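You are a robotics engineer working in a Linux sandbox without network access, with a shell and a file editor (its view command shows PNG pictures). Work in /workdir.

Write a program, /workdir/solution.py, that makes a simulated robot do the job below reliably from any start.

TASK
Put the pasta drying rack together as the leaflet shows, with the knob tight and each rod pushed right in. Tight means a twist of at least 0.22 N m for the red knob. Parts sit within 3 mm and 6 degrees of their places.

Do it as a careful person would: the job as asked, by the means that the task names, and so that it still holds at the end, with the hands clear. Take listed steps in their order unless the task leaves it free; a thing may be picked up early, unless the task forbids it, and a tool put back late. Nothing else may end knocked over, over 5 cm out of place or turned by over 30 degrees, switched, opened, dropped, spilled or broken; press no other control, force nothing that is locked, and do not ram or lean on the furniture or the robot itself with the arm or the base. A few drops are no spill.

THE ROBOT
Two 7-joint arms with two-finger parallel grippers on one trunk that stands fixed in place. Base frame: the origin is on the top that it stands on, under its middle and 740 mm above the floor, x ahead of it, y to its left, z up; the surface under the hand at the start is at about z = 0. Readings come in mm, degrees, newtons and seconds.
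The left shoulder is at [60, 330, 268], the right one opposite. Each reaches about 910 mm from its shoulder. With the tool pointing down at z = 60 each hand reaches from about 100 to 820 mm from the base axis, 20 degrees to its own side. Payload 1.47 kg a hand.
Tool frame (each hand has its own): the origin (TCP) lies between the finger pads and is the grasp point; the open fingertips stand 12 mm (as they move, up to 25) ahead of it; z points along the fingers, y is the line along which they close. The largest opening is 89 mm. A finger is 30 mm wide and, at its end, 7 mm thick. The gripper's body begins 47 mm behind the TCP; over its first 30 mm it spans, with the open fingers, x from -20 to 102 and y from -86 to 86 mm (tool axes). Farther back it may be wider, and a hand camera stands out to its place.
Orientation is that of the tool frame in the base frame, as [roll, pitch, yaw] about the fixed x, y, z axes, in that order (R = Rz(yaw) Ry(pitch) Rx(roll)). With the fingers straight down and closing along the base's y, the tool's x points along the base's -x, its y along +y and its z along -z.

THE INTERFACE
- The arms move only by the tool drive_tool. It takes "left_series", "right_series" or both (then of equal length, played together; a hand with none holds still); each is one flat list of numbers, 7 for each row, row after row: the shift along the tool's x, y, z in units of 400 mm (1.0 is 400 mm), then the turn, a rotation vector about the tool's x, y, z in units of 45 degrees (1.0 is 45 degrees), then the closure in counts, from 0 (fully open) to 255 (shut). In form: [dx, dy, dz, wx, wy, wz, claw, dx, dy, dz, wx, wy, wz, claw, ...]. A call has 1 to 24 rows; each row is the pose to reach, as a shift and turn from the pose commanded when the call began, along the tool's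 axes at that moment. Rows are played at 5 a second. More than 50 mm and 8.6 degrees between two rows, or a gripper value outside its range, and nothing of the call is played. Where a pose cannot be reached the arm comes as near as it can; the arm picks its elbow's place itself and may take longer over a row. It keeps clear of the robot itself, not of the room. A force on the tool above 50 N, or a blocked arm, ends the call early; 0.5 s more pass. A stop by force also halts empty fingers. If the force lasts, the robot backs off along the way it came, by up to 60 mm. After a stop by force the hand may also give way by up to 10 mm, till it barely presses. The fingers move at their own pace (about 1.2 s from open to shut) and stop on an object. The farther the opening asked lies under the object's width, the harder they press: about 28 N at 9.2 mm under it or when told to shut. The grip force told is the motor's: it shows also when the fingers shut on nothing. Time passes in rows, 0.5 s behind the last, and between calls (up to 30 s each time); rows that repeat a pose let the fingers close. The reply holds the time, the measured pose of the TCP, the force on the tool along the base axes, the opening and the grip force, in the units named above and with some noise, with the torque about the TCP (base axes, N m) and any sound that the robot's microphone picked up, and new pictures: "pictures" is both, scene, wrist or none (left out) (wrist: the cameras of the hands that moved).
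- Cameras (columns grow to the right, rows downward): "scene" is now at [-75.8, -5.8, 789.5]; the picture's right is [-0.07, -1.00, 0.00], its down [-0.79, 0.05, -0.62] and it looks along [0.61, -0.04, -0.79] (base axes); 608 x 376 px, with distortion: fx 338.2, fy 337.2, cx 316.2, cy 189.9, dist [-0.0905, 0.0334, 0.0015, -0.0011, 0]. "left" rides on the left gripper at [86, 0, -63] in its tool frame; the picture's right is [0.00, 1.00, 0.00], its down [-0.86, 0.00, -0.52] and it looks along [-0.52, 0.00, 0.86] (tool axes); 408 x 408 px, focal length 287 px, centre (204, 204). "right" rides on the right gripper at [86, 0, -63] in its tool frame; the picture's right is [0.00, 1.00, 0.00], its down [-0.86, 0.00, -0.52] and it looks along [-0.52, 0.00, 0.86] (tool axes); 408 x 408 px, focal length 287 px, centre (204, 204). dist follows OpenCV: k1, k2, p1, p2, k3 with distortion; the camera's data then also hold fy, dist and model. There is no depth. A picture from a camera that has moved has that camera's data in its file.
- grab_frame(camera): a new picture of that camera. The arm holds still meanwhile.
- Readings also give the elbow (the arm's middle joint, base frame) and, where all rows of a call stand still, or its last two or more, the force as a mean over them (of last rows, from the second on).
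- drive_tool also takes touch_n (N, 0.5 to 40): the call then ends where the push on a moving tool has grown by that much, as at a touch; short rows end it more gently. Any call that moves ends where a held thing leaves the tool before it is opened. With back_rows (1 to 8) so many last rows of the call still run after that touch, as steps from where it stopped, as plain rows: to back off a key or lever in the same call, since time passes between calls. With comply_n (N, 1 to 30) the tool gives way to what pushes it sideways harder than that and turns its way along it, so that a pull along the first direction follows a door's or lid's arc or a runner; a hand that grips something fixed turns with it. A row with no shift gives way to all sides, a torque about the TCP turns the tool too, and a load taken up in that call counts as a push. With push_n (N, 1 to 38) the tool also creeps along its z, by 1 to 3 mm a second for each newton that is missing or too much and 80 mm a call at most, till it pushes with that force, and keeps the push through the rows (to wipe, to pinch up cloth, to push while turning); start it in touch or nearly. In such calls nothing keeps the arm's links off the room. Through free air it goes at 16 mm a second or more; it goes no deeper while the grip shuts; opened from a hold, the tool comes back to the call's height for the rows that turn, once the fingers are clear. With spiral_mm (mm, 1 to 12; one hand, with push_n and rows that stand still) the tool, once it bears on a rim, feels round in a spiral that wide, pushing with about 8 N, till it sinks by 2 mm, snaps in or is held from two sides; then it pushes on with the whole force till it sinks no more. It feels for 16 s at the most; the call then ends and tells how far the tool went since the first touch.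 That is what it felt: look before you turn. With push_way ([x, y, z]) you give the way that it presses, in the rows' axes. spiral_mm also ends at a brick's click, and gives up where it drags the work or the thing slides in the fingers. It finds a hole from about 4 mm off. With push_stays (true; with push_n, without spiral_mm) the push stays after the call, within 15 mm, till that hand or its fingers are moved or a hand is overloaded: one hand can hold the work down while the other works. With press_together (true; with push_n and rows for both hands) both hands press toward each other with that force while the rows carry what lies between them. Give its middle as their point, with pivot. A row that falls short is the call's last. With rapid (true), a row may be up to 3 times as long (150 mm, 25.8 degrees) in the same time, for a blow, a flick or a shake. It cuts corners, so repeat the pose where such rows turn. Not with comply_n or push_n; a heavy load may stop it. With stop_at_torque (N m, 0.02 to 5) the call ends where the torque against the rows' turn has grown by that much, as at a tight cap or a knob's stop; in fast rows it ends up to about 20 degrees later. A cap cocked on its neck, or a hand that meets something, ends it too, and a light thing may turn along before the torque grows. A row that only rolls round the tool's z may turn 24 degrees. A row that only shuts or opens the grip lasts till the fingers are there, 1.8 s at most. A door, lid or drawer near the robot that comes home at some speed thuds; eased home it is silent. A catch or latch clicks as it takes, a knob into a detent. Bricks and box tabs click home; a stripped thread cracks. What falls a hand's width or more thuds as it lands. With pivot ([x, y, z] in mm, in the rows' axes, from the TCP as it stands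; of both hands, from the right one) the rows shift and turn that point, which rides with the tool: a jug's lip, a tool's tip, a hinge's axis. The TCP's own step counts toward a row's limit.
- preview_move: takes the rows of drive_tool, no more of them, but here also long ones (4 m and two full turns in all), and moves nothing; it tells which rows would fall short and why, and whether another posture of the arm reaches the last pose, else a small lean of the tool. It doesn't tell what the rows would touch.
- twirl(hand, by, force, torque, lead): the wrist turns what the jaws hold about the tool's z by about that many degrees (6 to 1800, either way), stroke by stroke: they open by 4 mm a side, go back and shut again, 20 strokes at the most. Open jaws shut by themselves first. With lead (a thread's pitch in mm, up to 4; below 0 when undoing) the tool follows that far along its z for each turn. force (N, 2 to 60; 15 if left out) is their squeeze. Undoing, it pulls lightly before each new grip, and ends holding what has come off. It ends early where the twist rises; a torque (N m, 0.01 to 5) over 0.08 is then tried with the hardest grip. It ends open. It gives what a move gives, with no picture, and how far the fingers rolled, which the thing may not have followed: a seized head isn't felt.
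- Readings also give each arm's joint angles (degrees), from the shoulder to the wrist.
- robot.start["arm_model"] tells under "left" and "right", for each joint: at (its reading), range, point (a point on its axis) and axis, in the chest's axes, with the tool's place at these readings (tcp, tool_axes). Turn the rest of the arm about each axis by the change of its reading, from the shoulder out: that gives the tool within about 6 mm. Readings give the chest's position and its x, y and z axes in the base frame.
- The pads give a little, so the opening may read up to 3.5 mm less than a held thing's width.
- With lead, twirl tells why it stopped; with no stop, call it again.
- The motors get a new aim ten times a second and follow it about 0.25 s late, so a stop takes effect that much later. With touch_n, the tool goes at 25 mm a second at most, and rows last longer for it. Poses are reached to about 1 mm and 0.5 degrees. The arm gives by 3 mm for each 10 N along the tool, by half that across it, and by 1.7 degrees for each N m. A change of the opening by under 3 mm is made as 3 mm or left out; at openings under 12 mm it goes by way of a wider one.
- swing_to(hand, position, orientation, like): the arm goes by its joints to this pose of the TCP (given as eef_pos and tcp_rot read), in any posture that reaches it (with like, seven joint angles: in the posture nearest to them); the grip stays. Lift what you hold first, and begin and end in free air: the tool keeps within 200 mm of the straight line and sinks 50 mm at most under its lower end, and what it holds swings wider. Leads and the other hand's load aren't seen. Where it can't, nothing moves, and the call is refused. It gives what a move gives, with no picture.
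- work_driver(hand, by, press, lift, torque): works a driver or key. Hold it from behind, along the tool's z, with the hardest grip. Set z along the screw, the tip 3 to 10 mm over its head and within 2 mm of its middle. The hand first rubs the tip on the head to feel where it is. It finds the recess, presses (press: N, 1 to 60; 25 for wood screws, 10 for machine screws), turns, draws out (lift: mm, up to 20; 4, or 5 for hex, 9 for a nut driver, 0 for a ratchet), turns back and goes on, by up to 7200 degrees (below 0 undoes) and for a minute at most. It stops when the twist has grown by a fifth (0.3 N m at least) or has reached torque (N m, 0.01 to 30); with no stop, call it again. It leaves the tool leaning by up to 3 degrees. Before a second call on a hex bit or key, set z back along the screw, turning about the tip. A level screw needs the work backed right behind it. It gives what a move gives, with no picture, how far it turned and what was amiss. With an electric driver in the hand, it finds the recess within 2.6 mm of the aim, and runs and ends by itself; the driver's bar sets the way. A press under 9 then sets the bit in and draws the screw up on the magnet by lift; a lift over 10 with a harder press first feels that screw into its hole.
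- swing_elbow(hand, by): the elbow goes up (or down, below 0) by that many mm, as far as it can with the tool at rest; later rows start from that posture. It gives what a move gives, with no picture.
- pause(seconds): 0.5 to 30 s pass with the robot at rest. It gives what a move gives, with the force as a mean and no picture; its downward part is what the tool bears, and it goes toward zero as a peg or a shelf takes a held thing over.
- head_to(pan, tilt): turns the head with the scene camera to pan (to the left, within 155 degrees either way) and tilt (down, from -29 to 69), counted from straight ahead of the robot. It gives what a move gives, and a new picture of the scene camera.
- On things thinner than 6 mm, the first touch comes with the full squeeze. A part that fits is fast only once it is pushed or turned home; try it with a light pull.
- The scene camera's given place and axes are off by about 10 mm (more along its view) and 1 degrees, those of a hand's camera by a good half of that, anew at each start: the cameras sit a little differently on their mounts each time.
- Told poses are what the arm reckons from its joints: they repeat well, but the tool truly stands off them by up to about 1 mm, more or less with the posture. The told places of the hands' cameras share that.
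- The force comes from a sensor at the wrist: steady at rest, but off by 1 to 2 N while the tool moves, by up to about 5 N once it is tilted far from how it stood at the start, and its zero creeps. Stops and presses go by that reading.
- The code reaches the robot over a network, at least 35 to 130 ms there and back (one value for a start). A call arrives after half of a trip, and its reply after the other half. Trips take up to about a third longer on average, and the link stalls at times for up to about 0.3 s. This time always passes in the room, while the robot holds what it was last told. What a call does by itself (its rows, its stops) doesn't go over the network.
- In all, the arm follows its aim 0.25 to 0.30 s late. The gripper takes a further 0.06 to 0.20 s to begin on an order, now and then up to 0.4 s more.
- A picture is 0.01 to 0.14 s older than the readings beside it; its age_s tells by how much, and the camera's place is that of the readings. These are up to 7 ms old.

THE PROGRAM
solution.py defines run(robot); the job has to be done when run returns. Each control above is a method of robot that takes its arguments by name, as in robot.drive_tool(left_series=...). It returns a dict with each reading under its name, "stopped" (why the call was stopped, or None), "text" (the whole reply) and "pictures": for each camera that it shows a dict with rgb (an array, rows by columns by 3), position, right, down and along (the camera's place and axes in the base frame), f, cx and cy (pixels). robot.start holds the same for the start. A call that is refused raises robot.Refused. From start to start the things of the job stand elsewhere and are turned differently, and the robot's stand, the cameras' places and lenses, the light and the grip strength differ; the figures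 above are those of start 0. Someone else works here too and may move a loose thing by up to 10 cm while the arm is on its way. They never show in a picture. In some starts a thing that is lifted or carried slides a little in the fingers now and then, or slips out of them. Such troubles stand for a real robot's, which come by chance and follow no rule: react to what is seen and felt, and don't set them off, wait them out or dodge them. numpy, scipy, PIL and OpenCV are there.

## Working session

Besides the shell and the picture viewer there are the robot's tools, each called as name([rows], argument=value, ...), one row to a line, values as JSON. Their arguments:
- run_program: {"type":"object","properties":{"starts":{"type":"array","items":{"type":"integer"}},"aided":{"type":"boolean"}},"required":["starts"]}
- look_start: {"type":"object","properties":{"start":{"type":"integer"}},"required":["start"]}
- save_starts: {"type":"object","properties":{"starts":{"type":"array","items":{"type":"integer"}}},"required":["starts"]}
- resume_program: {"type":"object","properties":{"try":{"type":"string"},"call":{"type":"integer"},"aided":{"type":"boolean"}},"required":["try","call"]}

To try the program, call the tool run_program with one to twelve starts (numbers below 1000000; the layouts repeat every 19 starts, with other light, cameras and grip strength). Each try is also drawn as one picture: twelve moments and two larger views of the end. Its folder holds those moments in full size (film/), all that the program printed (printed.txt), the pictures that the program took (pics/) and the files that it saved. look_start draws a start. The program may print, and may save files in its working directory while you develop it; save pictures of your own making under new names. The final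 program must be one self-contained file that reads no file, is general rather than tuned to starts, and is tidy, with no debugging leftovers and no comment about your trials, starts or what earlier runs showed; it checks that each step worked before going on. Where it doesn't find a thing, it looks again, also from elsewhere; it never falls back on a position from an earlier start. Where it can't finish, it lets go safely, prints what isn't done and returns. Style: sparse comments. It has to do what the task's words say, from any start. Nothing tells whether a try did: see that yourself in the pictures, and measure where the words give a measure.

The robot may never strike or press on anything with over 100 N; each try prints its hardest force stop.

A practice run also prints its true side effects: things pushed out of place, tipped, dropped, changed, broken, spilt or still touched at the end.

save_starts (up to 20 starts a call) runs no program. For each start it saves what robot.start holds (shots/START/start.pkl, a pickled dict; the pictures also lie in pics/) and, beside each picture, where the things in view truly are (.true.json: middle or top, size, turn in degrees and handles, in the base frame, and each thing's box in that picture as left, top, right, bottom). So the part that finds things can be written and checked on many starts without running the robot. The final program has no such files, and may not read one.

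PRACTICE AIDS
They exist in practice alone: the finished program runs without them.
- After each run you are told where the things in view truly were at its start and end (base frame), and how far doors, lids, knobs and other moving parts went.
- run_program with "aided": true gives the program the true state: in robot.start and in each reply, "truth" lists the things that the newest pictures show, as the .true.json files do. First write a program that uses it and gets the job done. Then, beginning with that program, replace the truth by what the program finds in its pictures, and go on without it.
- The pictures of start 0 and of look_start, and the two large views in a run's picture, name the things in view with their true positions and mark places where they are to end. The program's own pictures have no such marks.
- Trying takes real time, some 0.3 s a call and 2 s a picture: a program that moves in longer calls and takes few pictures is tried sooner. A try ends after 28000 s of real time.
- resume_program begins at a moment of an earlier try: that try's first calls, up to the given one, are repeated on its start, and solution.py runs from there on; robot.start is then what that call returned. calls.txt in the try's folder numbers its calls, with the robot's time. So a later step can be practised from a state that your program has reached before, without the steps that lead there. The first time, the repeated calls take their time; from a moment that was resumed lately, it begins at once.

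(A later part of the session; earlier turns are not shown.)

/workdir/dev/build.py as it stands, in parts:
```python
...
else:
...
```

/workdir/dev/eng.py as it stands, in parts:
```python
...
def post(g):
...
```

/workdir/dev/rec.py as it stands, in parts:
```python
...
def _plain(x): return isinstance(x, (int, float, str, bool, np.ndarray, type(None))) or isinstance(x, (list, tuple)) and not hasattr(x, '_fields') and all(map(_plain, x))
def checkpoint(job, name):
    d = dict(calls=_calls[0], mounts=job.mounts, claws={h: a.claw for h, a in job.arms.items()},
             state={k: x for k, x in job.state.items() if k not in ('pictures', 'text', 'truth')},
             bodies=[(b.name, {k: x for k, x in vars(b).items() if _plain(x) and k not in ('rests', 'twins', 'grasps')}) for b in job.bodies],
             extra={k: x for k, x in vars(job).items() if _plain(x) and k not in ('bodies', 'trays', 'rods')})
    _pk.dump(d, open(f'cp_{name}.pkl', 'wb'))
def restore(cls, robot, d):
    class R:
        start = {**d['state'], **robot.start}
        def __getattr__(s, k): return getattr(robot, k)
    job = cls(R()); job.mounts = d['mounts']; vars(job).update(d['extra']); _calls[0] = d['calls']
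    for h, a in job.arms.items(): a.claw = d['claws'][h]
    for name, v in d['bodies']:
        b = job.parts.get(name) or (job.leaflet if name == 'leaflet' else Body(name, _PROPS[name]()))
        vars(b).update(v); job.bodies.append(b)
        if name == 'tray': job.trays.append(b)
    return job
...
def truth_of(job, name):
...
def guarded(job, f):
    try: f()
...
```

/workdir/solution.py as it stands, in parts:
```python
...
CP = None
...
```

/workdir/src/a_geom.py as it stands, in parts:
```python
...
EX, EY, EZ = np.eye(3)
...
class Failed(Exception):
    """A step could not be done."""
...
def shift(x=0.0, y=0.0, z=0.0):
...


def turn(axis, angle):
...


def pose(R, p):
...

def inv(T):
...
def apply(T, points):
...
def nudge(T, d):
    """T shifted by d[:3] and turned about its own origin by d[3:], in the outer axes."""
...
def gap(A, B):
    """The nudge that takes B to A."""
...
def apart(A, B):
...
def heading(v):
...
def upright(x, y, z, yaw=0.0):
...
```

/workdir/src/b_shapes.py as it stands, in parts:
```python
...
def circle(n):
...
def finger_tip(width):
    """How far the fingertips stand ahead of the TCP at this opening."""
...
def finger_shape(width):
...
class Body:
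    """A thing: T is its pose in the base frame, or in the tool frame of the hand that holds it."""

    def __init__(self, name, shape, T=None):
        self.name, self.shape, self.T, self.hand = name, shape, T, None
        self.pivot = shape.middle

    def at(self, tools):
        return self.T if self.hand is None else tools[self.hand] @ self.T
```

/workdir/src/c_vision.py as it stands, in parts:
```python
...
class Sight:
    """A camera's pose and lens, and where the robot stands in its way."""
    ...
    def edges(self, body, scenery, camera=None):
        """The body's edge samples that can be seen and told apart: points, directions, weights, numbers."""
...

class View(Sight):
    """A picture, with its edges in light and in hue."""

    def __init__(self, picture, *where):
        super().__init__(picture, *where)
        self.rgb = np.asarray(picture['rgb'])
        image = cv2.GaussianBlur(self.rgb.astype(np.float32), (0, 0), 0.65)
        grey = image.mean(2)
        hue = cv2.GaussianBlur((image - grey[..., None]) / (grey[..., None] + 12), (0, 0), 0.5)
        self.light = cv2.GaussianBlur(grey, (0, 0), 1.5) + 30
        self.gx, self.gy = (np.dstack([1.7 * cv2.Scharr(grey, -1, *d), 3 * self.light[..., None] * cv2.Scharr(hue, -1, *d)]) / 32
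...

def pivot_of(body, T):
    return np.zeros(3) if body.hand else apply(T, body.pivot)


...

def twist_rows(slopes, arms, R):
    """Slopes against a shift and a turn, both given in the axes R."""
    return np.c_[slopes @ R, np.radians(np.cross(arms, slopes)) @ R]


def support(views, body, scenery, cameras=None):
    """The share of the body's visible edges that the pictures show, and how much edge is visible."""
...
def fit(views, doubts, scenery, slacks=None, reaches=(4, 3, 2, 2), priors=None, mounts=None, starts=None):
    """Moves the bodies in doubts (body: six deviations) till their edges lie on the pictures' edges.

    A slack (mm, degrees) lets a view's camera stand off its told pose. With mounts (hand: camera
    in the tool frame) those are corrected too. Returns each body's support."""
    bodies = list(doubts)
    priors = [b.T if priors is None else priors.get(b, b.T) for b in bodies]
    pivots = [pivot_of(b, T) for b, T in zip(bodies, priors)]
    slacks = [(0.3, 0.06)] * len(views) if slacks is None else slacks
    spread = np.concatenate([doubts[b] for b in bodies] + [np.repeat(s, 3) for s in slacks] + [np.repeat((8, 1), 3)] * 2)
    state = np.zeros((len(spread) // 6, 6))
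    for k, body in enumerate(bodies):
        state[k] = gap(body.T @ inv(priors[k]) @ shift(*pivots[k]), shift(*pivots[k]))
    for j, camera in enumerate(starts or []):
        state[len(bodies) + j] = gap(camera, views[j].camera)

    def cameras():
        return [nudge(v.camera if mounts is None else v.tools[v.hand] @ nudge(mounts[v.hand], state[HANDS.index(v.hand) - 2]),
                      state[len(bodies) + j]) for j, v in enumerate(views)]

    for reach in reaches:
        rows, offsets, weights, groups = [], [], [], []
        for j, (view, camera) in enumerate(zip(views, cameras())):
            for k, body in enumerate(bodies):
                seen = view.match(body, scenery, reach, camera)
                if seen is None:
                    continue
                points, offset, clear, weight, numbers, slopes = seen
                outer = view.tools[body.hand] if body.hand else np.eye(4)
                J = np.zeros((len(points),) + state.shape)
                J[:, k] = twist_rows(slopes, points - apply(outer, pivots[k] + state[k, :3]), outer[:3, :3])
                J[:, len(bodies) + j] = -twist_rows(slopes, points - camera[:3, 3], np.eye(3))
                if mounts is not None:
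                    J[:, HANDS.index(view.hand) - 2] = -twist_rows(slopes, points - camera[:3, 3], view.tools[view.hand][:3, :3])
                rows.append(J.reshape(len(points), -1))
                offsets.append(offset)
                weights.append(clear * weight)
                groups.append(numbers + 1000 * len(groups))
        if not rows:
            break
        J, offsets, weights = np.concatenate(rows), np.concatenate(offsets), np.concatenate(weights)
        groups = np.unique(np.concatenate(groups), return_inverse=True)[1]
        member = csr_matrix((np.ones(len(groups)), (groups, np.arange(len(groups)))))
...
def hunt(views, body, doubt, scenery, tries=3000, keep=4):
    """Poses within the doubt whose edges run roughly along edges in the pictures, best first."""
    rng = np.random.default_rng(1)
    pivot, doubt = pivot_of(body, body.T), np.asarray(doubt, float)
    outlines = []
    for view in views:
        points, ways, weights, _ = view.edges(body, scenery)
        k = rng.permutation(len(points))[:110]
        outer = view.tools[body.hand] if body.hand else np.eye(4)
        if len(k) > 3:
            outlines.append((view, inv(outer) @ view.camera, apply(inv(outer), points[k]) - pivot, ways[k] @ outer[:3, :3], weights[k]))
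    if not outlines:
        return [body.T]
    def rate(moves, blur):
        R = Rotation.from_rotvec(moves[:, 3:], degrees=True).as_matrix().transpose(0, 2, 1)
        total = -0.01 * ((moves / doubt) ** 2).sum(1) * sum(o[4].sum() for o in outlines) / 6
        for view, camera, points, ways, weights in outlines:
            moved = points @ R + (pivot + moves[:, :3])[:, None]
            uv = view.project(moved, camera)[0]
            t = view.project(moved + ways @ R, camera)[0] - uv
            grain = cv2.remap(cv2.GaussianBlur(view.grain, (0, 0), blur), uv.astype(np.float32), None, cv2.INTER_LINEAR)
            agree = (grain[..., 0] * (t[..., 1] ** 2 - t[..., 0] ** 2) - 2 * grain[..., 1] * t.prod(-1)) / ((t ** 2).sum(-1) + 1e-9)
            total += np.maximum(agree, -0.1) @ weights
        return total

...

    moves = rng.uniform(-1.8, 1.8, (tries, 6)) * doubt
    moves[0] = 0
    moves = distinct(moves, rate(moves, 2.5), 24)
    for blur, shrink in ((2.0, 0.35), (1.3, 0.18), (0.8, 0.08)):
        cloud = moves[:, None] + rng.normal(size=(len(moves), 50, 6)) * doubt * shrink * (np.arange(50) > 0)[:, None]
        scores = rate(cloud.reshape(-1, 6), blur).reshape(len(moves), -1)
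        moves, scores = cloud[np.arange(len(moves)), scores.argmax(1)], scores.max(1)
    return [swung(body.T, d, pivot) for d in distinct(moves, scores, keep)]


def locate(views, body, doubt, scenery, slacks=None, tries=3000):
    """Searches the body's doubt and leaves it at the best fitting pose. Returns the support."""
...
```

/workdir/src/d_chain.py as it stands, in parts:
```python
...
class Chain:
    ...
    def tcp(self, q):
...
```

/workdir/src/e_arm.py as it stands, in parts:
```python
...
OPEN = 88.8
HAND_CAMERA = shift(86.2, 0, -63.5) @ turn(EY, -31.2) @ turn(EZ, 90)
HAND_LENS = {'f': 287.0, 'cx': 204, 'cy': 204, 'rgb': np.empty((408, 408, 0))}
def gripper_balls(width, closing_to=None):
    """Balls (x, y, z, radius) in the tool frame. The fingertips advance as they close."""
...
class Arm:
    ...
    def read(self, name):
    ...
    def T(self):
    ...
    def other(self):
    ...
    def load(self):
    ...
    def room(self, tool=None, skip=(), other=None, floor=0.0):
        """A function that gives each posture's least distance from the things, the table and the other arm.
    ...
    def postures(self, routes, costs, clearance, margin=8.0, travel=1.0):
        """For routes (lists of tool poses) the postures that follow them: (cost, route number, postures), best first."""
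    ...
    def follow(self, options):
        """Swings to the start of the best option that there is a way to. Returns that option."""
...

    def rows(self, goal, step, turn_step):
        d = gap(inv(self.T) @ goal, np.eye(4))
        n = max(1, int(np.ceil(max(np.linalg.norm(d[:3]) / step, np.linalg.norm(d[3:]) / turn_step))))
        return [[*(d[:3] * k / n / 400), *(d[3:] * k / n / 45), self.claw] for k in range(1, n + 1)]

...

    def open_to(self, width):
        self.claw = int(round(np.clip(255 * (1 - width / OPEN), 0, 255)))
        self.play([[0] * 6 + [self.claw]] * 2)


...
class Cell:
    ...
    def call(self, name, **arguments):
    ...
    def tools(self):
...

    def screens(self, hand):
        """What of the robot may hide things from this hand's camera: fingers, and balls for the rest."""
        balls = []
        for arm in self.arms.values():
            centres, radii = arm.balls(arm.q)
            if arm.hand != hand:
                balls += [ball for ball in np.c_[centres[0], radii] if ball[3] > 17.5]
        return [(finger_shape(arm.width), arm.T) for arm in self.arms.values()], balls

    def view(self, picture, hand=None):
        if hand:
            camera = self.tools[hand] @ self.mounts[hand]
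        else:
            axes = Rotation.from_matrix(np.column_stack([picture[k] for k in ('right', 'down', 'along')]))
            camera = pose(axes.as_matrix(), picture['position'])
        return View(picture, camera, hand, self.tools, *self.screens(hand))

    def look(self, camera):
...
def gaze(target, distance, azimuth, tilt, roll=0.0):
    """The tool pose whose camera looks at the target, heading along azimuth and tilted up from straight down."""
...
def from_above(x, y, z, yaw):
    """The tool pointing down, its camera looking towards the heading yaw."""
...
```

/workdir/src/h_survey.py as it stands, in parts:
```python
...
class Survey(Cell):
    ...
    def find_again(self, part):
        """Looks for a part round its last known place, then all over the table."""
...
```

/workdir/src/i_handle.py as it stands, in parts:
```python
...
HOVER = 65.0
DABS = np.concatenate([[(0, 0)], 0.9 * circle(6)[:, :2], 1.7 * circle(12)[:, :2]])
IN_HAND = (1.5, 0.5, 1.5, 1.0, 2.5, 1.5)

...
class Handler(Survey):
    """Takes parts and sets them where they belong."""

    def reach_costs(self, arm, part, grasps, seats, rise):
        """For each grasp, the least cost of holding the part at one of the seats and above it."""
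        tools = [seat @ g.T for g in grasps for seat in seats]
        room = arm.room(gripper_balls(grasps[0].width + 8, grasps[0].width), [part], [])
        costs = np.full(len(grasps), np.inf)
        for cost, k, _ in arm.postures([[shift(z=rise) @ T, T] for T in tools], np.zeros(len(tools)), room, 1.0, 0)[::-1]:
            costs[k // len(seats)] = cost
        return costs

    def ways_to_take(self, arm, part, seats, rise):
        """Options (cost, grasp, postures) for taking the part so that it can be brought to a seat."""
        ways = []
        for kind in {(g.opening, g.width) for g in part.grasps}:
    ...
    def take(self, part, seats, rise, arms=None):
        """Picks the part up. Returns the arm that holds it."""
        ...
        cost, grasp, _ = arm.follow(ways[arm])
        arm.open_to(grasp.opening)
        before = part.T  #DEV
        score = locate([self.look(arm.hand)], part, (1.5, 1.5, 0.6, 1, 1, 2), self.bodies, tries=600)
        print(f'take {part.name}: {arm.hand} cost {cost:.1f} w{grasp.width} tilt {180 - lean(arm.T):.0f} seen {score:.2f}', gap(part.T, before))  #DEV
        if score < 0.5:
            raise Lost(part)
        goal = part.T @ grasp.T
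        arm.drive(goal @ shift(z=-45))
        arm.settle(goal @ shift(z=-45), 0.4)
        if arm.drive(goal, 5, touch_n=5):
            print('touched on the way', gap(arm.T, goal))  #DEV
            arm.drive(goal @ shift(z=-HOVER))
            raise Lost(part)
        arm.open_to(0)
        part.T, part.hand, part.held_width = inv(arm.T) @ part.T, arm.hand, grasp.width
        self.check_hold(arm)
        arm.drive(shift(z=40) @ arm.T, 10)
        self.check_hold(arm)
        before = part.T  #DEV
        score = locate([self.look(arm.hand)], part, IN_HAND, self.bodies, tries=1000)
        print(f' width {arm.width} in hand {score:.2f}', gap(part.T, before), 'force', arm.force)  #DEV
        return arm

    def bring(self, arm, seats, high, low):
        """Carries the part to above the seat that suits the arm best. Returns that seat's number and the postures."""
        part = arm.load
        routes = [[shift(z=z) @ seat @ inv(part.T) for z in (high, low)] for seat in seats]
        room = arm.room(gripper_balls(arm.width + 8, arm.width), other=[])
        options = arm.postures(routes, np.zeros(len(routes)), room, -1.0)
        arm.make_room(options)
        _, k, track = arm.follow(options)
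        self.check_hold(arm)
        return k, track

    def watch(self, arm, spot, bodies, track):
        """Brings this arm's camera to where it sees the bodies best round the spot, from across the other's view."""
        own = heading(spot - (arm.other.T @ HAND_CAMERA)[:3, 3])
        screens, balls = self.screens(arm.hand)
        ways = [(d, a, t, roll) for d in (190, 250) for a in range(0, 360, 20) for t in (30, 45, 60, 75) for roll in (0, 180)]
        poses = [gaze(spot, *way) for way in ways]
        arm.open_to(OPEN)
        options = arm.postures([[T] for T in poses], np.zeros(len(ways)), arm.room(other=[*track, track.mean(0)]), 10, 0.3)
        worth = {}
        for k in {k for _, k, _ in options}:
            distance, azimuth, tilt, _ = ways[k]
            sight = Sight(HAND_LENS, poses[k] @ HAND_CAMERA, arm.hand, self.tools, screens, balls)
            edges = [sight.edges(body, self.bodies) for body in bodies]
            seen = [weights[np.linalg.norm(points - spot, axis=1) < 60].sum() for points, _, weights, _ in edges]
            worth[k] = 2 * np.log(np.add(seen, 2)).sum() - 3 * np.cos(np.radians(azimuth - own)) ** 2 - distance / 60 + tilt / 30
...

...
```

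```bash
cd /workdir
python3 - <<'EOF'
p='src/b_shapes.py'; s=open(p).read()
s=s.replace('''    """A thing: T is its pose in the base frame, or in the tool frame of the hand that holds it."""

    def __init__(self, name, shape, T=None):
        self.name, self.shape, self.T, self.hand = name, shape, T, None
        self.pivot = shape.middle
''','''    """A thing: T is its pose in the base frame, or in the tool frame of the hand that holds it.

    Once mounted, it sits about at `seat` in the frame of its `base`."""

    def __init__(self, name, shape, T=None):
        self.name, self.shape, self.T = name, shape, T
        self.hand = self.base = self.seat = None
''')
open(p,'w').write(s)

p='src/c_vision.py'; s=open(p).read()
i=s.index('def pivot_of'); j=s.index('def twist_rows')
s=s[:i]+'''def hinge_of(body, T):
    """The frame that a body's doubt is given in: the tool's, its own if mounted, else upright at its middle."""
    return np.eye(4) if body.hand else T if body.base else shift(*apply(T, body.shape.middle))


def swung(T, d, hinge):
    return hinge @ nudge(np.eye(4), d) @ inv(hinge) @ T


'''+s[j:]
old=s[s.index('    A slack (mm, degrees) lets'):s.index('    for j, camera in enumerate(starts or [])')]
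new='''    A mounted body moves with its base, which comes before it. A slack (mm, degrees) lets a view's
    camera stand off its told pose. With mounts (hand: camera in the tool frame) those are
    corrected too. Returns each body's support."""
    bodies, given = list(doubts), priors or {}
    bases = [bodies.index(b.base) if b.base in doubts else None for b in bodies]
    slacks = [(0.3, 0.06)] * len(views) if slacks is None else slacks
    spread = np.concatenate([doubts[b] for b in bodies] + [np.repeat(s, 3) for s in slacks] + [np.repeat((8, 1), 3)] * 2)
    state, priors, hinges = np.zeros((len(spread) // 6, 6)), [], []
    for k, (body, base) in enumerate(zip(bodies, bases)):
        priors.append(given.get(body, body.T) if base is None else priors[base] @ body.seat)
        hinges.append(hinge_of(body, priors[k]))
        own = body.T if base is None else priors[base] @ inv(body.base.T) @ body.T
        state[k] = gap(inv(hinges[k]) @ own @ inv(priors[k]) @ hinges[k], np.eye(4))
'''
s=s.replace(old,new)
s=s.replace('''                outer = view.tools[body.hand] if body.hand else np.eye(4)
                J = np.zeros((len(points),) + state.shape)
                J[:, k] = twist_rows(slopes, points - apply(outer, pivots[k] + state[k, :3]), outer[:3, :3])
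''','''                J = np.zeros((len(points),) + state.shape)
                while k is not None:
                    hinge = view.tools[body.hand] if body.hand else hinges[k]
                    J[:, k] = twist_rows(slopes, points - apply(hinge, state[k, :3]), hinge[:3, :3])
                    k = bases[k]
''')
s=s.replace('''        for k, body in enumerate(bodies):
            body.T = swung(priors[k], state[k], pivots[k])
''','''        for k, (body, base) in enumerate(zip(bodies, bases)):
            body.T = swung(priors[k], state[k], hinges[k])
            if base is not None:
                body.T = body.base.T @ inv(priors[base]) @ body.T
''')
s=s.replace('''    pivot, doubt = pivot_of(body, body.T), np.asarray(doubt, float)
''','''    hinge, doubt = hinge_of(body, body.T), np.asarray(doubt, float)
''')
s=s.replace('''        outer = view.tools[body.hand] if body.hand else np.eye(4)
        if len(k) > 3:
            outlines.append((view, inv(outer) @ view.camera, apply(inv(outer), points[k]) - pivot, ways[k] @ outer[:3, :3], weights[k]))
''','''        outer = view.tools[body.hand] if body.hand else hinge
        if len(k) > 3:
            outlines.append((view, inv(outer) @ view.camera, apply(inv(outer), points[k]), ways[k] @ outer[:3, :3], weights[k]))
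''')
s=s.replace("moved = points @ R + (pivot + moves[:, :3])[:, None]","moved = points @ R + moves[:, None, :3]")
s=s.replace("return [swung(body.T, d, pivot) for d in distinct","return [swung(body.T, d, hinge) for d in distinct")
s=s.replace('''

class View(Sight):''','''
    def sharpness(self, body, scenery, spot):
        """How well the body's edges round the spot would fix its place (an information matrix)."""
        points, ways, weights, numbers = self.edges(body, scenery)
        rays = points - self.camera[:3, 3]
        slopes = np.cross(rays, ways)
        slopes *= (self.focal[0] / np.linalg.norm(slopes, axis=1) / np.linalg.norm(rays, axis=1))[:, None]
        weights = weights * np.exp(-((points - spot) ** 2).sum(1) / 70 ** 2) / (0.4 + 0.04 * np.bincount(numbers)[numbers])
        return slopes.T @ (slopes * weights[:, None])


class View(Sight):''')
open(p,'w').write(s)

p='src/e_arm.py'; s=open(p).read()
i=s.index('    def rows(self'); j=s.index('    def open_to')
s=s[:i]+'''    def row(self, goal):
        d = gap(inv(self.T) @ goal, np.eye(4))
        return np.r_[d[:3] / 400, d[3:] / 45]

    def play(self, rows, **options):
        series = [float(v) for row in rows for v in (*row, self.claw)]
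        return self.cell.call('drive_tool', **{f'{self.hand}_series': series}, **options)['stopped']

    def drive(self, goal, step=25.0, turn_step=7.0, **options):
        """Moves the tool straight to the goal. Returns why it stopped short, if it did."""
        for _ in range(12):
            distance, angle = apart(goal, self.T)
            n = int(max(distance / step, angle / turn_step)) + 1
            stopped = self.play(np.linspace(0, self.row(goal), n + 1)[1:25], **options)
            if stopped or n <= 24:
                return stopped
        return 'it does not get there'

    def slide(self, way, step=25.0, **options):
        return self.drive(shift(*way) @ self.T, step, **options)

    def settle(self, goal, back, point=(0, 0, 0), within=0.3):
        """Brings a point of the tool exactly to its place at the goal.

        The arm ignores steps under a millimetre, so each try comes in afresh from the side `back`."""
        if apart(goal, self.T)[0] > 15 or apart(goal, self.T)[1] > 4:
            self.drive(goal, 12, 4)
        for _ in range(5):
            miss = apply(goal, point) - apply(self.T, point)
            if np.linalg.norm(np.cross(miss, back)) < within and abs(miss @ back) < 1 and apart(goal, self.T)[1] < 0.6:
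                break
            self.play([self.row(shift(*3 * back) @ goal), self.row(goal)])

'''+s[j:]
s=s.replace("self.play([[0] * 6 + [self.claw]] * 2)","self.play(np.zeros((2, 6)))")
open(p,'w').write(s)

p='src/f_parts.py'; s=open(p).read()
open(p,'w').write(s)
EOF
grep -n "pivot" src/*.py dev/rec.py
```

```text
(no output)
```

```bash
cd /workdir && python3 - <<'EOF'
p='src/i_handle.py'; s=open(p).read()
s=s.replace("DABS = np.concatenate([[(0, 0)], 0.9 * circle(6)[:, :2], 1.7 * circle(12)[:, :2]])\n","")
s=s.replace('''    """Takes parts and sets them where they belong."""
''','''    """Takes parts and sets them where they belong."""

    @property
    def rack(self):
        """The mounted parts, from the table up."""
        return [part for part in self.parts.values() if part.seat is not None]
''')
s=s.replace('''        arm.drive(goal @ shift(z=-45))
        arm.settle(goal @ shift(z=-45), 0.4)
        if arm.drive(goal, 5, touch_n=5):''','''        arm.drive(goal @ shift(z=-45))
        if arm.drive(goal, 5, touch_n=5):''')
s=s.replace("arm.drive(shift(z=40) @ arm.T, 10)","arm.slide(40 * EZ, 10)")
i=s.index('    def watch(')
s=s[:i]+'''    def watch(self, arm, spot, axis, track):
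        """Brings this arm's camera to where it best shows how the other's load stands off the axis through the spot."""
        holder, across = arm.other, np.eye(3) - np.outer(axis, axis)
        groups = [holder.load], [b for b in self.rack if np.linalg.norm(apply(b.T, b.shape.middle) - spot) < b.shape.radius + 50]
        tools = {**self.tools, holder.hand: holder.chain.tcp(track[1])[0]}

        def sharpness(hand, T):
            sight = Sight(HAND_LENS, T @ HAND_CAMERA, hand, {**tools, hand: T}, *self.screens(hand, {**tools, hand: T}))
            return np.array([sum(sight.sharpness(b, self.bodies, spot) for b in group) for group in groups])

        own = sharpness(holder.hand, tools[holder.hand]) + 0.2 * np.eye(3)
        ways = [(d, a, t, roll) for d in (180, 250) for a in range(0, 360, 20) for t in (30, 50, 70, 85) for roll in (0, 180)]
        poses = [gaze(spot, *way) for way in ways]
        arm.open_to(OPEN)
        options = arm.postures([[T] for T in poses], np.zeros(len(ways)), arm.room(other=track), 10, 0.3)
        blur = {k: np.trace(across @ np.linalg.inv(own + sharpness(arm.hand, poses[k])).sum(0)) for k in {o[1] for o in options[:250]}}
        _, k, _ = arm.follow(sorted(options[:250], key=lambda option: option[0] + 4 * np.log(blur[option[1]])))
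        print(f' watch {ways[k]} blur {np.sqrt(blur[k]):.2f}')  #DEV

    def measure(self, views, extra=None):
        """Fits the rack, and any extra bodies (body: doubt), to the views. Returns the supports."""
        foot = self.rack[0]
        doubts = {**{part: part.play for part in self.rack}, **(extra or {})}
        slacks = [(0.25, 0.08)] + [(1.0, 0.15)] * (len(views) - 1)
        before = {b: b.T for b in doubts}  #DEV
        found = fit(views, doubts, self.bodies, slacks, (4, 3, 2, 2), {foot: upright(*foot.T[:3, 3], heading(foot.T[:3, 0]))})
        print(f' v{views[0].number}', ' '.join(f'{b.name[:4]} {found[b]:.2f}' for b in doubts), *[gap(b.T, before[b]) for b in list(doubts)[-2:]])  #DEV
        return found

    def both(self, arm):
        return [self.look(arm.hand), self.look(arm.other.hand)]

    def release(self, arm, way):
        part = arm.load
        part.T, part.hand = part.at(self.tools), None
        arm.open_to(min(arm.width + 12, OPEN))
        arm.slide(way, 10, touch_n=8)

    def feel_in(self, arm, mouth, point, tries=10):
        """Dabs the held part round the pose where it begins to engage, along its z, till it sinks in."""
        goal, out = mouth @ inv(arm.load.T), mouth[:3, 2] * np.sign(mouth[:3, 2] @ (arm.load.at(self.tools) - mouth)[:3, 3])
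        point = apply(arm.load.T, point)
        places = np.mgrid[-3:3.1:0.2, -3:3.1:0.2].reshape(2, -1).T @ mouth[:3, :2].T
        belief = 1 / (1 + (places ** 2).sum(1) / 1.5) ** 2
        near = np.exp(-((places[:, None] - places) ** 2).sum(2) / 0.4)
        for _ in range(tries):
            arm.settle(shift(*(places[(near @ belief).argmax()] + 3 * out)) @ goal, out, point)
            if not arm.slide(-6.5 * out, 1.4, touch_n=3):
                return True
            missed = apply(arm.T, point) - apply(goal, point)
            print('  dab', missed, arm.force)  #DEV
            belief *= 1 - 0.9 * np.exp(-(np.cross(places - missed, out) ** 2).sum(1) ** 2 / 0.2)
            arm.slide(3 * out)
        return False

    def mate(self, part, base, seat, clear, entry, drop, play, hold=False):
        """Sets the part on its base from above."""
        seats = [seat @ twin for twin in part.twins]
        arm = self.take(part, [shift(z=drop) @ base.T @ s for s in seats], clear + 40 - drop)
        k, track = self.bring(arm, [base.T @ s for s in seats], (clear + 40, clear + 6, drop))

        def lifted(height):
            return shift(z=height) @ base.T @ seats[k]

        self.watch(arm.other, apply(base.T @ seat, (0, 0, entry + 5)), EZ, track)
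        views = self.both(arm)
        locate(views, part, IN_HAND, self.bodies, tries=1000)
        self.measure(views, {part: IN_HAND})
        for _ in range(3):
            arm.drive(lifted(clear + 6) @ inv(part.T), 10)
            self.measure(self.both(arm), {part: IN_HAND})
            if apart(lifted(clear + 6), part.at(self.tools))[0] < 1.5:
                break
        if not self.feel_in(arm, lifted(entry), (0, 0, 0)):
            raise Failed('no hole')
        stopped = arm.slide((drop - 1.5 - entry + 3.5) * EZ, 2.5, touch_n=4)
        print(' down', bool(stopped), gap(part.at(self.tools), lifted(0)), arm.force)  #DEV
        part.base, part.seat, part.play = base, seats[k], play
        if hold:
            return arm
        self.release(arm, 45 * EZ)
        part.T = lifted(0)
        self.measure(self.both(arm), {part: (1, 1, 3, 2, 2, 3)})
        print(' off', gap(inv(base.T) @ part.T, seats[k]))  #DEV
'''
s=s.replace("def bring(self, arm, seats, high, low):","def bring(self, arm, seats, heights):").replace("for z in (high, low)]","for z in heights]")
open(p,'w').write(s)
p='src/e_arm.py'; s=open(p).read()
s=s.replace('''    def screens(self, hand):''','''    def screens(self, hand, tools):''').replace("[(finger_shape(arm.width), arm.T) for arm in self.arms.values()], balls","[(finger_shape(arm.width), tools[arm.hand]) for arm in self.arms.values()], balls").replace("*self.screens(hand))","*self.screens(hand, self.tools))")
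open(p,'w').write(s)
p='dev/rec.py'; s=open(p).read()
s=s.replace("if _plain(x) and k not in ('rests', 'twins', 'grasps')})","if _plain(x) and k not in ('rests', 'twins', 'grasps', 'pivot')} | {'base': b.base and b.base.name})")
s=s.replace("vars(b).update(v); job.bodies.append(b)","vars(b).update(v); job.bodies.append(b); b.base = job.parts.get(b.base)")
open(p,'w').write(s)
EOF
cat > dev/m2.py <<'EOF'
def run(robot):
    job = restore(Handler, robot, CP)
    P = job.parts
    foot, arch, post = P['notched foot'], P['arched foot'], P['post']
    foot.seat, foot.play = np.eye(4), (1.5, 1.5, 0.3, 0.05, 0.05, 1)
    def tie(p, base, seat, play):
        p.base, p.play = base, play
        p.seat = min((seat @ t for t in p.twins), key=lambda s: apart(base.T @ s, p.T)[1])
    tie(arch, foot, turn(EZ, 90), (0.5, 0.5, 0.2, 0.1, 0.1, 1))
    tie(post, arch, shift(z=1), (0.4, 0.4, 0.3, 0.2, 0.2, 2.5))
    loose = (0.35, 0.35, 0.3, 0.2, 0.2, 2.5)
    def main():
        job.mate(P['pale hub'], post, shift(z=160), 107.5, 91.3, 12, loose)
        job.mate(P['collar'], post, shift(z=198), 69.5, 53.3, 2, loose)
        job.mate(P['dark hub'], post, shift(z=214), 53.5, 37.3, 0, loose)
        checkpoint(job, 'dark')
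        job.mate(P['washer'], post, shift(z=252), 15.5, 15.5, 3.5, loose)
        checkpoint(job, 'washer')
        job.mate(P['knob'], post, shift(z=254.5), 13, 13, 5, (0.3, 0.3, 3, 0.5, 0.5, 3), True)
        checkpoint(job, 'knobon')
    guarded(job, main)
EOF
python3 dev/build.py dev/m2.py runs/011_start2/cp_post.pkl; grep -n "parts.append\|parts +=" src/f_parts.py | cut -c1-60
```

```text
resume at call 136
25:        parts.append(Part(name, s, 'pale', rests, spins(2
28:    parts.append(Part('post', s, 'pale', rests, spins(4),
32:        parts.append(Part(f'{name} hub', s, name, rests, 
37:    parts.append(Part('collar', s, 'red', rests, spins(4)
41:    parts.append(Part('washer', s, 'pale', rests, spins(1
44:    parts.append(Part('knob', s, 'red', rests, spins(12),
47:    parts += [Part(f'rod {k + 1}', s, 'pale', rests, [np.
```

resume_program(try="runs/011_start2", call=136, aided=true)

```text
start 2: the program crashed; ended at 392 s after 133 calls; force stops 0; side effects: none; picture: runs/018_start2/film.png
truly, at the start (base frame, mm): notched foot middle [548.0, 68.0, 12.0], turned -8.0 degrees; arched foot middle [388.0, -280.0, 22.0], turned 90.0 degrees; rack post middle [464.0, -261.0, 35.0], turned -180.0 degrees; pale hub middle [553.0, -385.0, 29.0], turned 90.0 degrees; drying rod middle [654.0, 342.0, 27.0], turned 7.0 degrees; drying rod middle [616.0, 338.0, 27.0], turned 7.0 degrees; drying rod middle [578.0, 333.0, 27.0], turned 7.0 degrees; drying rod middle [541.0, 329.0, 27.0], turned 7.0 degrees; red collar middle [656.0, -388.0, 18.0], turned 136.0 degrees; dark hub middle [553.0, -275.0, 29.0], turned 90.0 degrees; drying rod middle [503.0, 324.0, 27.0], turned 7.0 degrees; drying rod middle [465.0, 320.0, 27.0], turned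 7.0 degrees; drying rod middle [427.0, 315.0, 27.0], turned 7.0 degrees; drying rod middle [390.0, 311.0, 27.0], turned 7.0 degrees; brass washer middle [638.0, -320.0, 19.0], turned 90.0 degrees; red knob middle [663.0, -199.0, 26.0], turned -129.0 degrees
truly, at the end (base frame, mm): notched foot middle [491.0, 46.0, 12.0], turned -44.0 degrees; arched foot middle [491.0, 46.0, 12.0], turned -134.0 degrees; rack post middle [491.0, 46.0, 135.0], turned -43.0 degrees; pale hub middle [491.0, 46.0, 180.0], turned 135.0 degrees; drying rod middle [654.0, 342.0, 27.0], turned 7.0 degrees; drying rod middle [616.0, 338.0, 27.0], turned 7.0 degrees; drying rod middle [578.0, 333.0, 27.0], turned 7.0 degrees; drying rod middle [541.0, 329.0, 27.0], turned 7.0 degrees; dark hub middle [491.0, 46.0, 234.0], turned 136.0 degrees; drying rod middle [503.0, 324.0, 27.0], turned 7.0 degrees; drying rod middle [465.0, 320.0, 27.0], turned 7.0 degrees; brass washer middle [490.0, 46.0, 254.0], turned 135.0 degrees; red knob middle [592.0, -134.0, 26.0], turned -131.0 degrees; hub board middle [513.0, -260.0, 18.0], turned 90.0 degrees; pasta rack leaflet middle [187.0, -22.0, 133.0], turned 88.0 degrees
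  1.15 -0.93]
take dark hub: right cost 1.1 w34 tilt 0 seen 0.82 [-0.51  0.54  0.11  0.25  0.1   0.35]
 width 34.0 in hand 0.74 [ 0.07  0.04 -0.4  -0.1   0.05 -0.77] force [-0.3 -0.3 -0.4]
 watch (180, 320, 50, 180) blur 0.20
 v20 notc 0.86 arch 0.81 post 0.66 pale 0.75 coll 0.69 dark 0.74 [ 0.04 -0.11  0.36 -0.72 -0.99  2.76] [ 0.32  0.11 -0.01 -0.02 -0.02  0.33]
 v22 notc 0.83 arch 0.81 post 0.64 pale 0.70 coll 0.68 dark 0.76 [-0.3  -0.3   0.14  0.11 -0.03 -3.57] [-0.02  0.01  0.2   0.05  0.01  0.43]
 down False [ 0.02  0.07  0.2  -0.03 -0.25  0.1 ] [-0.1 -0.2  1.9]
 v24 notc 0.84 arch 0.83 post 0.72 pale 0.62 dark 0.75 coll 0.00 [ 0.35  0.15  0.15  0.05 -0.15  0.42] [ 0.34  0.33  0.01 -0.13  0.01  0.92]
 off [ 0.17 -0.02  0.11  0.19 -0.01  0.21]
take washer: right cost 2.0 w34 tilt 1 seen 0.81 [-0.58  0.62  0.02  0.14  0.39  0.  ]
 width 34.0 in hand 0.66 [-0.5   0.32  0.34 -0.02 -0.31 -0.03] force [-0.2 -0.2  0.2]
 watch (180, 20, 50, 180) blur 0.18
 v28 notc 0.84 arch 0.73 post 0.62 pale 0.60 dark 0.78 coll 0.00 wash 0.79 [-0.04 -0.05 -0.07  0.08  0.01 -0.2 ] [-0.22  0.11  0.07 -0.1  -0.05 -0.  ]
 v30 notc 0.85 arch 0.72 post 0.54 pale 0.61 dark 0.71 coll 0.00 wash 0.81 [ 0.15 -0.05  0.04  0.    0.07  0.17] [-0.12  0.16  0.39  0.08 -0.26 -0.02]
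 down False [-0.65 -0.84  1.47  0.05 -0.04 -0.01] [ 0.  -0.2  0.1]
 v32 notc 0.84 arch 0.74 post 0.60 pale 0.60 dark 0.78 coll 0.00 wash 0.78 [-0.18 -0.01 -0.07 -0.09 -0.06 -0.05] [-0.66  0.02 -0.04 -0.5  -0.4  -0.03]
 off [-0.26 -0.34  0.03 -0.06 -0.53  0.01]
take knob: right cost 1.1 w34 tilt 0 seen 0.07 [ 2.67 -0.03 -0.18 -0.04 -0.53  0.02]
Traceback (most recent call last):
  File "solution.py", line 1686, in run
    guarded(job, main)
    ~~~~~~~^^^^^^^^^^^
  File "solution.py", line 1662, in guarded
    try: f()
         ~^^
  File "solution.py", line 1684, in main
    job.mate(P['knob'], post, shift(z=254.5), 13, 13, 5, (0.3, 0.3, 3, 0.5, 0.5, 3), True)
    ~~~~~~~~^^^^^^^^^^^^^^^^^^^^^^^^^^^^^^^^^^^^^^^^^^^^^^^^^^^^^^^^^^^^^^^^^^^^^^^^^^^^^^
  File "solution.py", line 1590, in mate
    arm = self.take(part, [shift(z=drop) @ base.T @ s for s in seats], clear + 40 - drop)
  File "solution.py", line 1504, in take
    raise Lost(part)
<run_path>.Lost: <<run_path>.Part object at 0x7fed6f28ebe0>
```

```bash
cd /workdir && head -16 runs/018_start2/printed.txt; cat > dev/m2.py <<'EOF'
def run(robot):
    job = restore(Handler, robot, CP)
    P = job.parts
    foot, arch, post, knob, hub = P['notched foot'], P['arched foot'], P['post'], P['knob'], P['pale hub']
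    def main():
        job.find_again(knob); print(knob.T[:3, 3], job.state['t'])
        checkpoint(job, 'found')
        arm = job.mate(P['knob'], post, shift(z=254.5), 13, 13, 5, (0.3, 0.3, 3, 0.5, 0.5, 3), True)
        checkpoint(job, 'knobon')
        aide = arm.other
        tools = [hub.T @ shift(z=13) @ turn(EZ, a) @ turn(EY, -p) @ turn(EX, 180) @ shift(z=-4) for a in range(0, 360, 15) for p in (85, 70, 55)]
        room = aide.room(gripper_balls(OPEN, 72), [hub])
        _, k, _ = aide.follow(aide.postures([[T @ shift(z=-80), T @ shift(z=-40), T] for T in tools], np.zeros(len(tools)), room, 2))
        print('hold', k, aide.drive(tools[k], 5, touch_n=4)); aide.settle(tools[k], -tools[k][:3, 2])
        aide.open_to(0); print(aide.width, aide.force, arm.force)
        checkpoint(job, 'held')
        for n in range(4):
            z = arm.T[2, 3]
            r = job.call('twirl', hand=arm.hand, by=360, force=15, torque=0.3, lead=1.25)
            print(r['text'].split('head pan')[1][22:], arm.T[2, 3] - z, arm.force, arm.read('ft_torque'), aide.force, arm.width, job.state['t'])
            job.look(arm.hand)
    guarded(job, main)
EOF
python3 dev/build.py dev/m2.py runs/018_start2/cp_crash.pkl
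```

```text
take pale hub: right cost 1.7 w34 tilt 0 seen 0.81 [-0.55  0.9   0.21  0.48  0.21 -1.47]
 width 33.6 in hand 0.74 [-0.18  0.   -0.3  -0.02 -0.11  0.13] force [-0.3 -0.1 -0.6]
 watch (180, 240, 70, 180) blur 0.25
 v2 notc 0.77 arch 0.76 post 0.70 pale 0.71 [ 0.5   0.32 -0.15 -0.01  0.02 -0.54] [ 0.09  0.08  0.08 -0.01 -0.06  0.02]
 v4 notc 0.79 arch 0.78 post 0.69 pale 0.68 [-0.09 -0.27 -0.17 -0.07  0.04 -0.54] [-0.02  0.02 -0.23 -0.04 -0.07 -0.91]
 v6 notc 0.79 arch 0.77 post 0.67 pale 0.69 [-0.37  0.15  0.   -0.02  0.08  0.43] [ 0.05 -0.04  0.07  0.02  0.05  0.04]
 down False [-0.48 -0.12  9.94  0.22 -0.2   0.38] [-0.2 -0.2 -0.4]
 v8 notc 0.81 arch 0.78 post 0.69 pale 0.71 [ 0.49 -0.12  0.27  0.05 -0.05 -0.3 ] [ 0.17 -0.42  0.84  0.02  0.15 -1.55]
 off [-0.02 -0.23  0.57 -0.17  0.13 -1.26]
take collar: right cost 2.0 w34 tilt 1 seen 0.85 [-0.31  1.57 -0.18  0.03 -0.35 -0.36]
 width 33.6 in hand 0.66 [-1.21  0.55  0.61 -0.32 -1.18  0.76] force [-0.1 -0.2  0.3]
 watch (180, 320, 50, 180) blur 0.16
 v12 notc 0.81 arch 0.80 post 0.63 pale 0.75 coll 0.74 [-0.15  0.28 -0.51  0.05 -0.16 -0.38] [ 0.55  0.31 -0.34  0.02  0.21 -0.04]
 v14 notc 0.80 arch 0.81 post 0.63 pale 0.71 coll 0.76 [ 0.26  0.03  0.31 -0.   -0.05 -0.17] [ 0.07  0.02  0.19  0.25  0.2  -0.21]
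 down False [ 0.15 -0.23  0.59 -0.    0.01 -0.04] [-0.2 -0.3  0.4]
 v16 notc 0.78 arch 0.83 post 0.67 pale 0.71 coll 0.71 [-0.29  0.17 -0.03  0.08 -0.05  0.1 ] [-0.46  0.15 -0.31  0.7   0.93 -1.09]
resume at call 269
```

resume_program(try="runs/018_start2", call=269, aided=true)

```text
start 2: the program ran to its end; ended at 567 s after 44 calls; force stops 0; side effects: pr hub1 is still touched; picture: runs/019_start2/film.png
truly, at the start (base frame, mm): notched foot middle [548.0, 68.0, 12.0], turned -8.0 degrees; arched foot middle [388.0, -280.0, 22.0], turned 90.0 degrees; rack post middle [464.0, -261.0, 35.0], turned -180.0 degrees; pale hub middle [553.0, -385.0, 29.0], turned 90.0 degrees; drying rod middle [654.0, 342.0, 27.0], turned 7.0 degrees; drying rod middle [616.0, 338.0, 27.0], turned 7.0 degrees; drying rod middle [578.0, 333.0, 27.0], turned 7.0 degrees; drying rod middle [541.0, 329.0, 27.0], turned 7.0 degrees; red collar middle [656.0, -388.0, 18.0], turned 136.0 degrees; dark hub middle [553.0, -275.0, 29.0], turned 90.0 degrees; drying rod middle [503.0, 324.0, 27.0], turned 7.0 degrees; drying rod middle [465.0, 320.0, 27.0], turned 7.0 degrees; drying rod middle [427.0, 315.0, 27.0], turned 7.0 degrees; drying rod middle [390.0, 311.0, 27.0], turned 7.0 degrees; brass washer middle [638.0, -320.0, 19.0], turned 90.0 degrees; red knob middle [663.0, -199.0, 26.0], turned -129.0 degrees
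truly, at the end (base frame, mm): notched foot middle [491.0, 46.0, 12.0], turned -44.0 degrees; arched foot middle [491.0, 46.0, 12.0], turned -134.0 degrees; rack post middle [491.0, 46.0, 135.0], turned -46.0 degrees; pale hub middle [491.0, 46.0, 180.0], turned 135.0 degrees; drying rod middle [578.0, 333.0, 27.0], turned 7.0 degrees; drying rod middle [541.0, 329.0, 27.0], turned 7.0 degrees; dark hub middle [491.0, 46.0, 234.0], turned 134.0 degrees; drying rod middle [503.0, 324.0, 27.0], turned 7.0 degrees; drying rod middle [465.0, 320.0, 27.0], turned 7.0 degrees; drying rod middle [427.0, 315.0, 27.0], turned 7.0 degrees; drying rod middle [390.0, 311.0, 27.0], turned 7.0 degrees; brass washer middle [491.0, 46.0, 254.0], turned 134.0 degrees; red knob middle [491.0, 46.0, 274.0], turned -123.0 degrees; pasta rack leaflet middle [187.0, -22.0, 133.0], turned 88.0 degrees; hub board middle [513.0, -260.0, 18.0], turned 90.0 degrees; rod board middle [518.0, 366.0, 14.0], turned 97.0 degrees
[ 591.21 -133.93    9.54] 403.0
take knob: right cost 1.1 w34 tilt 1 seen 0.67 [ 0.42 -0.63  0.3   0.55 -0.8   0.37]
 width 33.6 in hand 0.69 [ 0.25  0.34 -0.25 -0.07 -1.73 -0.47] force [ 0.  -0.2  0.2]
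 watch (180, 60, 50, 180) blur 0.19
 v4 notc 0.86 arch 0.71 post 0.55 pale 0.59 dark 0.77 coll 0.00 wash 0.81 knob 0.58 [0.08 0.13 0.12 0.45 0.29 0.15] [ 0.2   0.03  0.23  0.16  0.25 -0.23]
 v6 notc 0.86 arch 0.68 post 0.58 pale 0.53 dark 0.74 coll 0.00 wash 0.65 knob 0.58 [ 0.22 -0.11  0.    0.03  0.07  0.12] [-0.19  0.26  0.1   0.08 -0.33  0.23]
 down True [ 0.48  0.11  7.03  0.14 -0.01  0.07] [ 0.2 -0.3  1.1]
hold 3 None
71.2 [-0.3  0.3 -2.3] [ 0.1 -0.4  0.7]
ngers rolled: 360.0
strokes: 4 -1.8000000000000114 [ 0.  -0.5  0.6] [0.07 0.   0.  ] [-0.1  0.4 -2.2] 50.0 475.2
ngers rolled: 360.0
strokes: 4 -1.5 [ 0.  -0.3  0.5] [0.04 0.01 0.  ] [-0.1  0.2 -2.2] 50.0 505.6
ngers rolled: 360.0
strokes: 4 -0.8000000000000114 [ 0.1 -0.2  0.4] [0.02 0.01 0.  ] [ 0.1  0.3 -2.3] 50.0 535.7
ngers rolled: 360.0
strokes: 4 -0.8000000000000114 [-0.1 -0.1  0.4] [ 0.02 -0.01  0.  ] [ 0.1  0.1 -2.2] 50.0 567.2
```

```bash
cd /workdir && tail -8 runs/019_start2/calls.txt; grep -A26 "twirl" runs/019_start2/log.txt | tail -28 | grep -v "left_\|chest"; cat > dev/m2.py <<'EOF'
def run(robot):
    job = restore(Handler, robot, CP)
    P = job.parts
    foot, arch, post, knob, hub = P['notched foot'], P['arched foot'], P['post'], P['knob'], P['pale hub']
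    def main():
        arm = job.arms[knob.hand]; aide = arm.other
        for n in range(3):
            z = arm.T[2, 3]
            r = job.call('twirl', hand=arm.hand, by=1800, force=15, torque=0.3, lead=1.0)
            print(r['text'].split('head pan')[1][22:], r['stopped'], arm.T[2, 3] - z, arm.force, arm.read('ft_torque'), aide.force, arm.width, job.state['t'])
            print({k: v for k, v in r.items() if not k.startswith(('left', 'right', 'chest', 'text', 'truth'))}, truth_of(job, 'knob'))
            job.look(arm.hand)
            if r['stopped'] or r['fingers rolled'] < 1700: break
        checkpoint(job, 'tight')
    guarded(job, main)
EOF
python3 dev/build.py dev/m2.py runs/019_start2/cp_held.pkl
```

```text
306 475.2 s twirl
307 475.3 s grab_frame
308 505.6 s twirl
309 505.7 s grab_frame
310 535.7 s twirl
311 535.8 s grab_frame
312 567.2 s twirl
313 567.3 s grab_frame
taken
312 twirl {'hand': 'right', 'by': 360, 'force': 15, 'torque': 0.3, 'lead': 1.25} v11
t: 567.2
right_eef_pos: [490.2, 44.6, 294.2]
right_tcp_rot: [-178.5, -1.8, 44.9]
right_contact_force: [-0.1, -0.1, 0.4]
right_mean force: [0.01, -0.25, 0.43]
right_ft_torque: [0.02, -0.01, 0.0]
right_width: 50.0
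right_finger_force: 0.0
right_joint angles: [26.0, 17.7, 17.6, 84.8, -3.8, 76.6, -1.4]
right_elbow: [175.8, -256.0, 531.9]
head pan, tilt: [0.1, 56.9]
fingers rolled: 360.0
strokes: 4
313 grab_frame {'camera': 'right'} v11
taken
resume at call 305
```

```bash
cd /workdir && python3 - <<'EOF'
p='dev/m2.py'; s=open(p).read()
s=s.replace('''        for n in range(3):''','''        knob.T, knob.hand = knob.at(job.tools), None
        arm.open_to(46)
        goal = post.T @ shift(z=254.5 + 6 + 20) @ pose(np.eye(3), (0, 0, 0))
        goal = from_above(*goal[:3, 3], heading(-arm.T[:3, 0])) @ shift(z=8 - finger_tip(34))
        print(gap(goal, arm.T)); arm.settle(goal, EZ)
        for n in range(3):''')
open(p,'w').write(s)
EOF
python3 dev/build.py dev/m2.py runs/019_start2/cp_held.pkl
```

```text
resume at call 305
```

resume_program(try="runs/019_start2", call=305, aided=true)

```text
start 2: the program ran to its end; ended at 516 s after 4 calls; force stops 0; side effects: pr hub1 is still touched; picture: runs/020_start2/film.png
truly, at the start (base frame, mm): notched foot middle [548.0, 68.0, 12.0], turned -8.0 degrees; arched foot middle [388.0, -280.0, 22.0], turned 90.0 degrees; rack post middle [464.0, -261.0, 35.0], turned -180.0 degrees; pale hub middle [553.0, -385.0, 29.0], turned 90.0 degrees; drying rod middle [654.0, 342.0, 27.0], turned 7.0 degrees; drying rod middle [616.0, 338.0, 27.0], turned 7.0 degrees; drying rod middle [578.0, 333.0, 27.0], turned 7.0 degrees; drying rod middle [541.0, 329.0, 27.0], turned 7.0 degrees; red collar middle [656.0, -388.0, 18.0], turned 136.0 degrees; dark hub middle [553.0, -275.0, 29.0], turned 90.0 degrees; drying rod middle [503.0, 324.0, 27.0], turned 7.0 degrees; drying rod middle [465.0, 320.0, 27.0],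 turned 7.0 degrees; drying rod middle [427.0, 315.0, 27.0], turned 7.0 degrees; drying rod middle [390.0, 311.0, 27.0], turned 7.0 degrees; brass washer middle [638.0, -320.0, 19.0], turned 90.0 degrees; red knob middle [663.0, -199.0, 26.0], turned -129.0 degrees
truly, at the end (base frame, mm): notched foot middle [491.0, 46.0, 12.0], turned -44.0 degrees; arched foot middle [491.0, 46.0, 12.0], turned -134.0 degrees; rack post middle [491.0, 46.0, 135.0], turned -46.0 degrees; pale hub middle [491.0, 46.0, 180.0], turned 135.0 degrees; drying rod middle [654.0, 342.0, 27.0], turned 7.0 degrees; drying rod middle [616.0, 338.0, 27.0], turned 7.0 degrees; drying rod middle [578.0, 333.0, 27.0], turned 7.0 degrees; drying rod middle [541.0, 329.0, 27.0], turned 7.0 degrees; dark hub middle [491.0, 46.0, 234.0], turned 134.0 degrees; drying rod middle [503.0, 324.0, 27.0], turned 7.0 degrees; drying rod middle [465.0, 320.0, 27.0], turned 7.0 degrees; drying rod middle [427.0, 315.0, 27.0], turned 7.0 degrees; drying rod middle [390.0, 311.0, 27.0], turned 7.0 degrees; brass washer middle [491.0, 46.0, 254.0], turned 134.0 degrees; red knob middle [491.0, 46.0, 275.0], turned -96.0 degrees; pasta rack leaflet middle [187.0, -22.0, 133.0], turned 88.0 degrees
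[ 0.31  0.01 -0.4  -0.85  1.69  0.01]
ngers rolled: 1060.0
strokes: 7 None -2.6999999999999886 [0.  0.  0.5] [ 0.    0.   -0.01] [ 0.   0.3 -2.2] 49.2 516.0
{'stopped': None, 't': 516.0, 'head pan, tilt': [0.1, 56.9], 'fingers rolled': 1060.0, 'strokes': 7, 'pictures': {}} [{'name': 'red knob', 'centre': [491.0, 46.0, 275.0], 'size': [34.0, 34.0, 32.0], 'yaw': -96.0, 'tilt': 0, 'foot_top_z': [259.0, 291.0]}]
```

```bash
cd /workdir && cat > dev/m2.py <<'EOF'
def run(robot):
    job = restore(Handler, robot, CP)
    P = job.parts
    foot, arch, post, knob, hub = P['notched foot'], P['arched foot'], P['post'], P['knob'], P['pale hub']
    def main():
        arm = job.arms['right']; aide = arm.other
        for n in range(4):
            z = arm.T[2, 3]
            r = job.call('twirl', hand=arm.hand, by=720, force=15, torque=0.3, lead=1.0)
            print(r['text'].split('head pan')[1][20:], arm.T[2, 3] - z, arm.force, arm.read('ft_torque'), aide.force, arm.width)
            print({k: v for k, v in r.items() if not k.startswith(('left', 'right', 'chest', 'text', 'truth'))}, truth_of(job, 'knob'))
            job.look(arm.hand)
        checkpoint(job, 'tight')
    guarded(job, main)
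EOF
python3 dev/build.py dev/m2.py runs/020_start2/cp_tight.pkl
```

```text
resume at call 309
```

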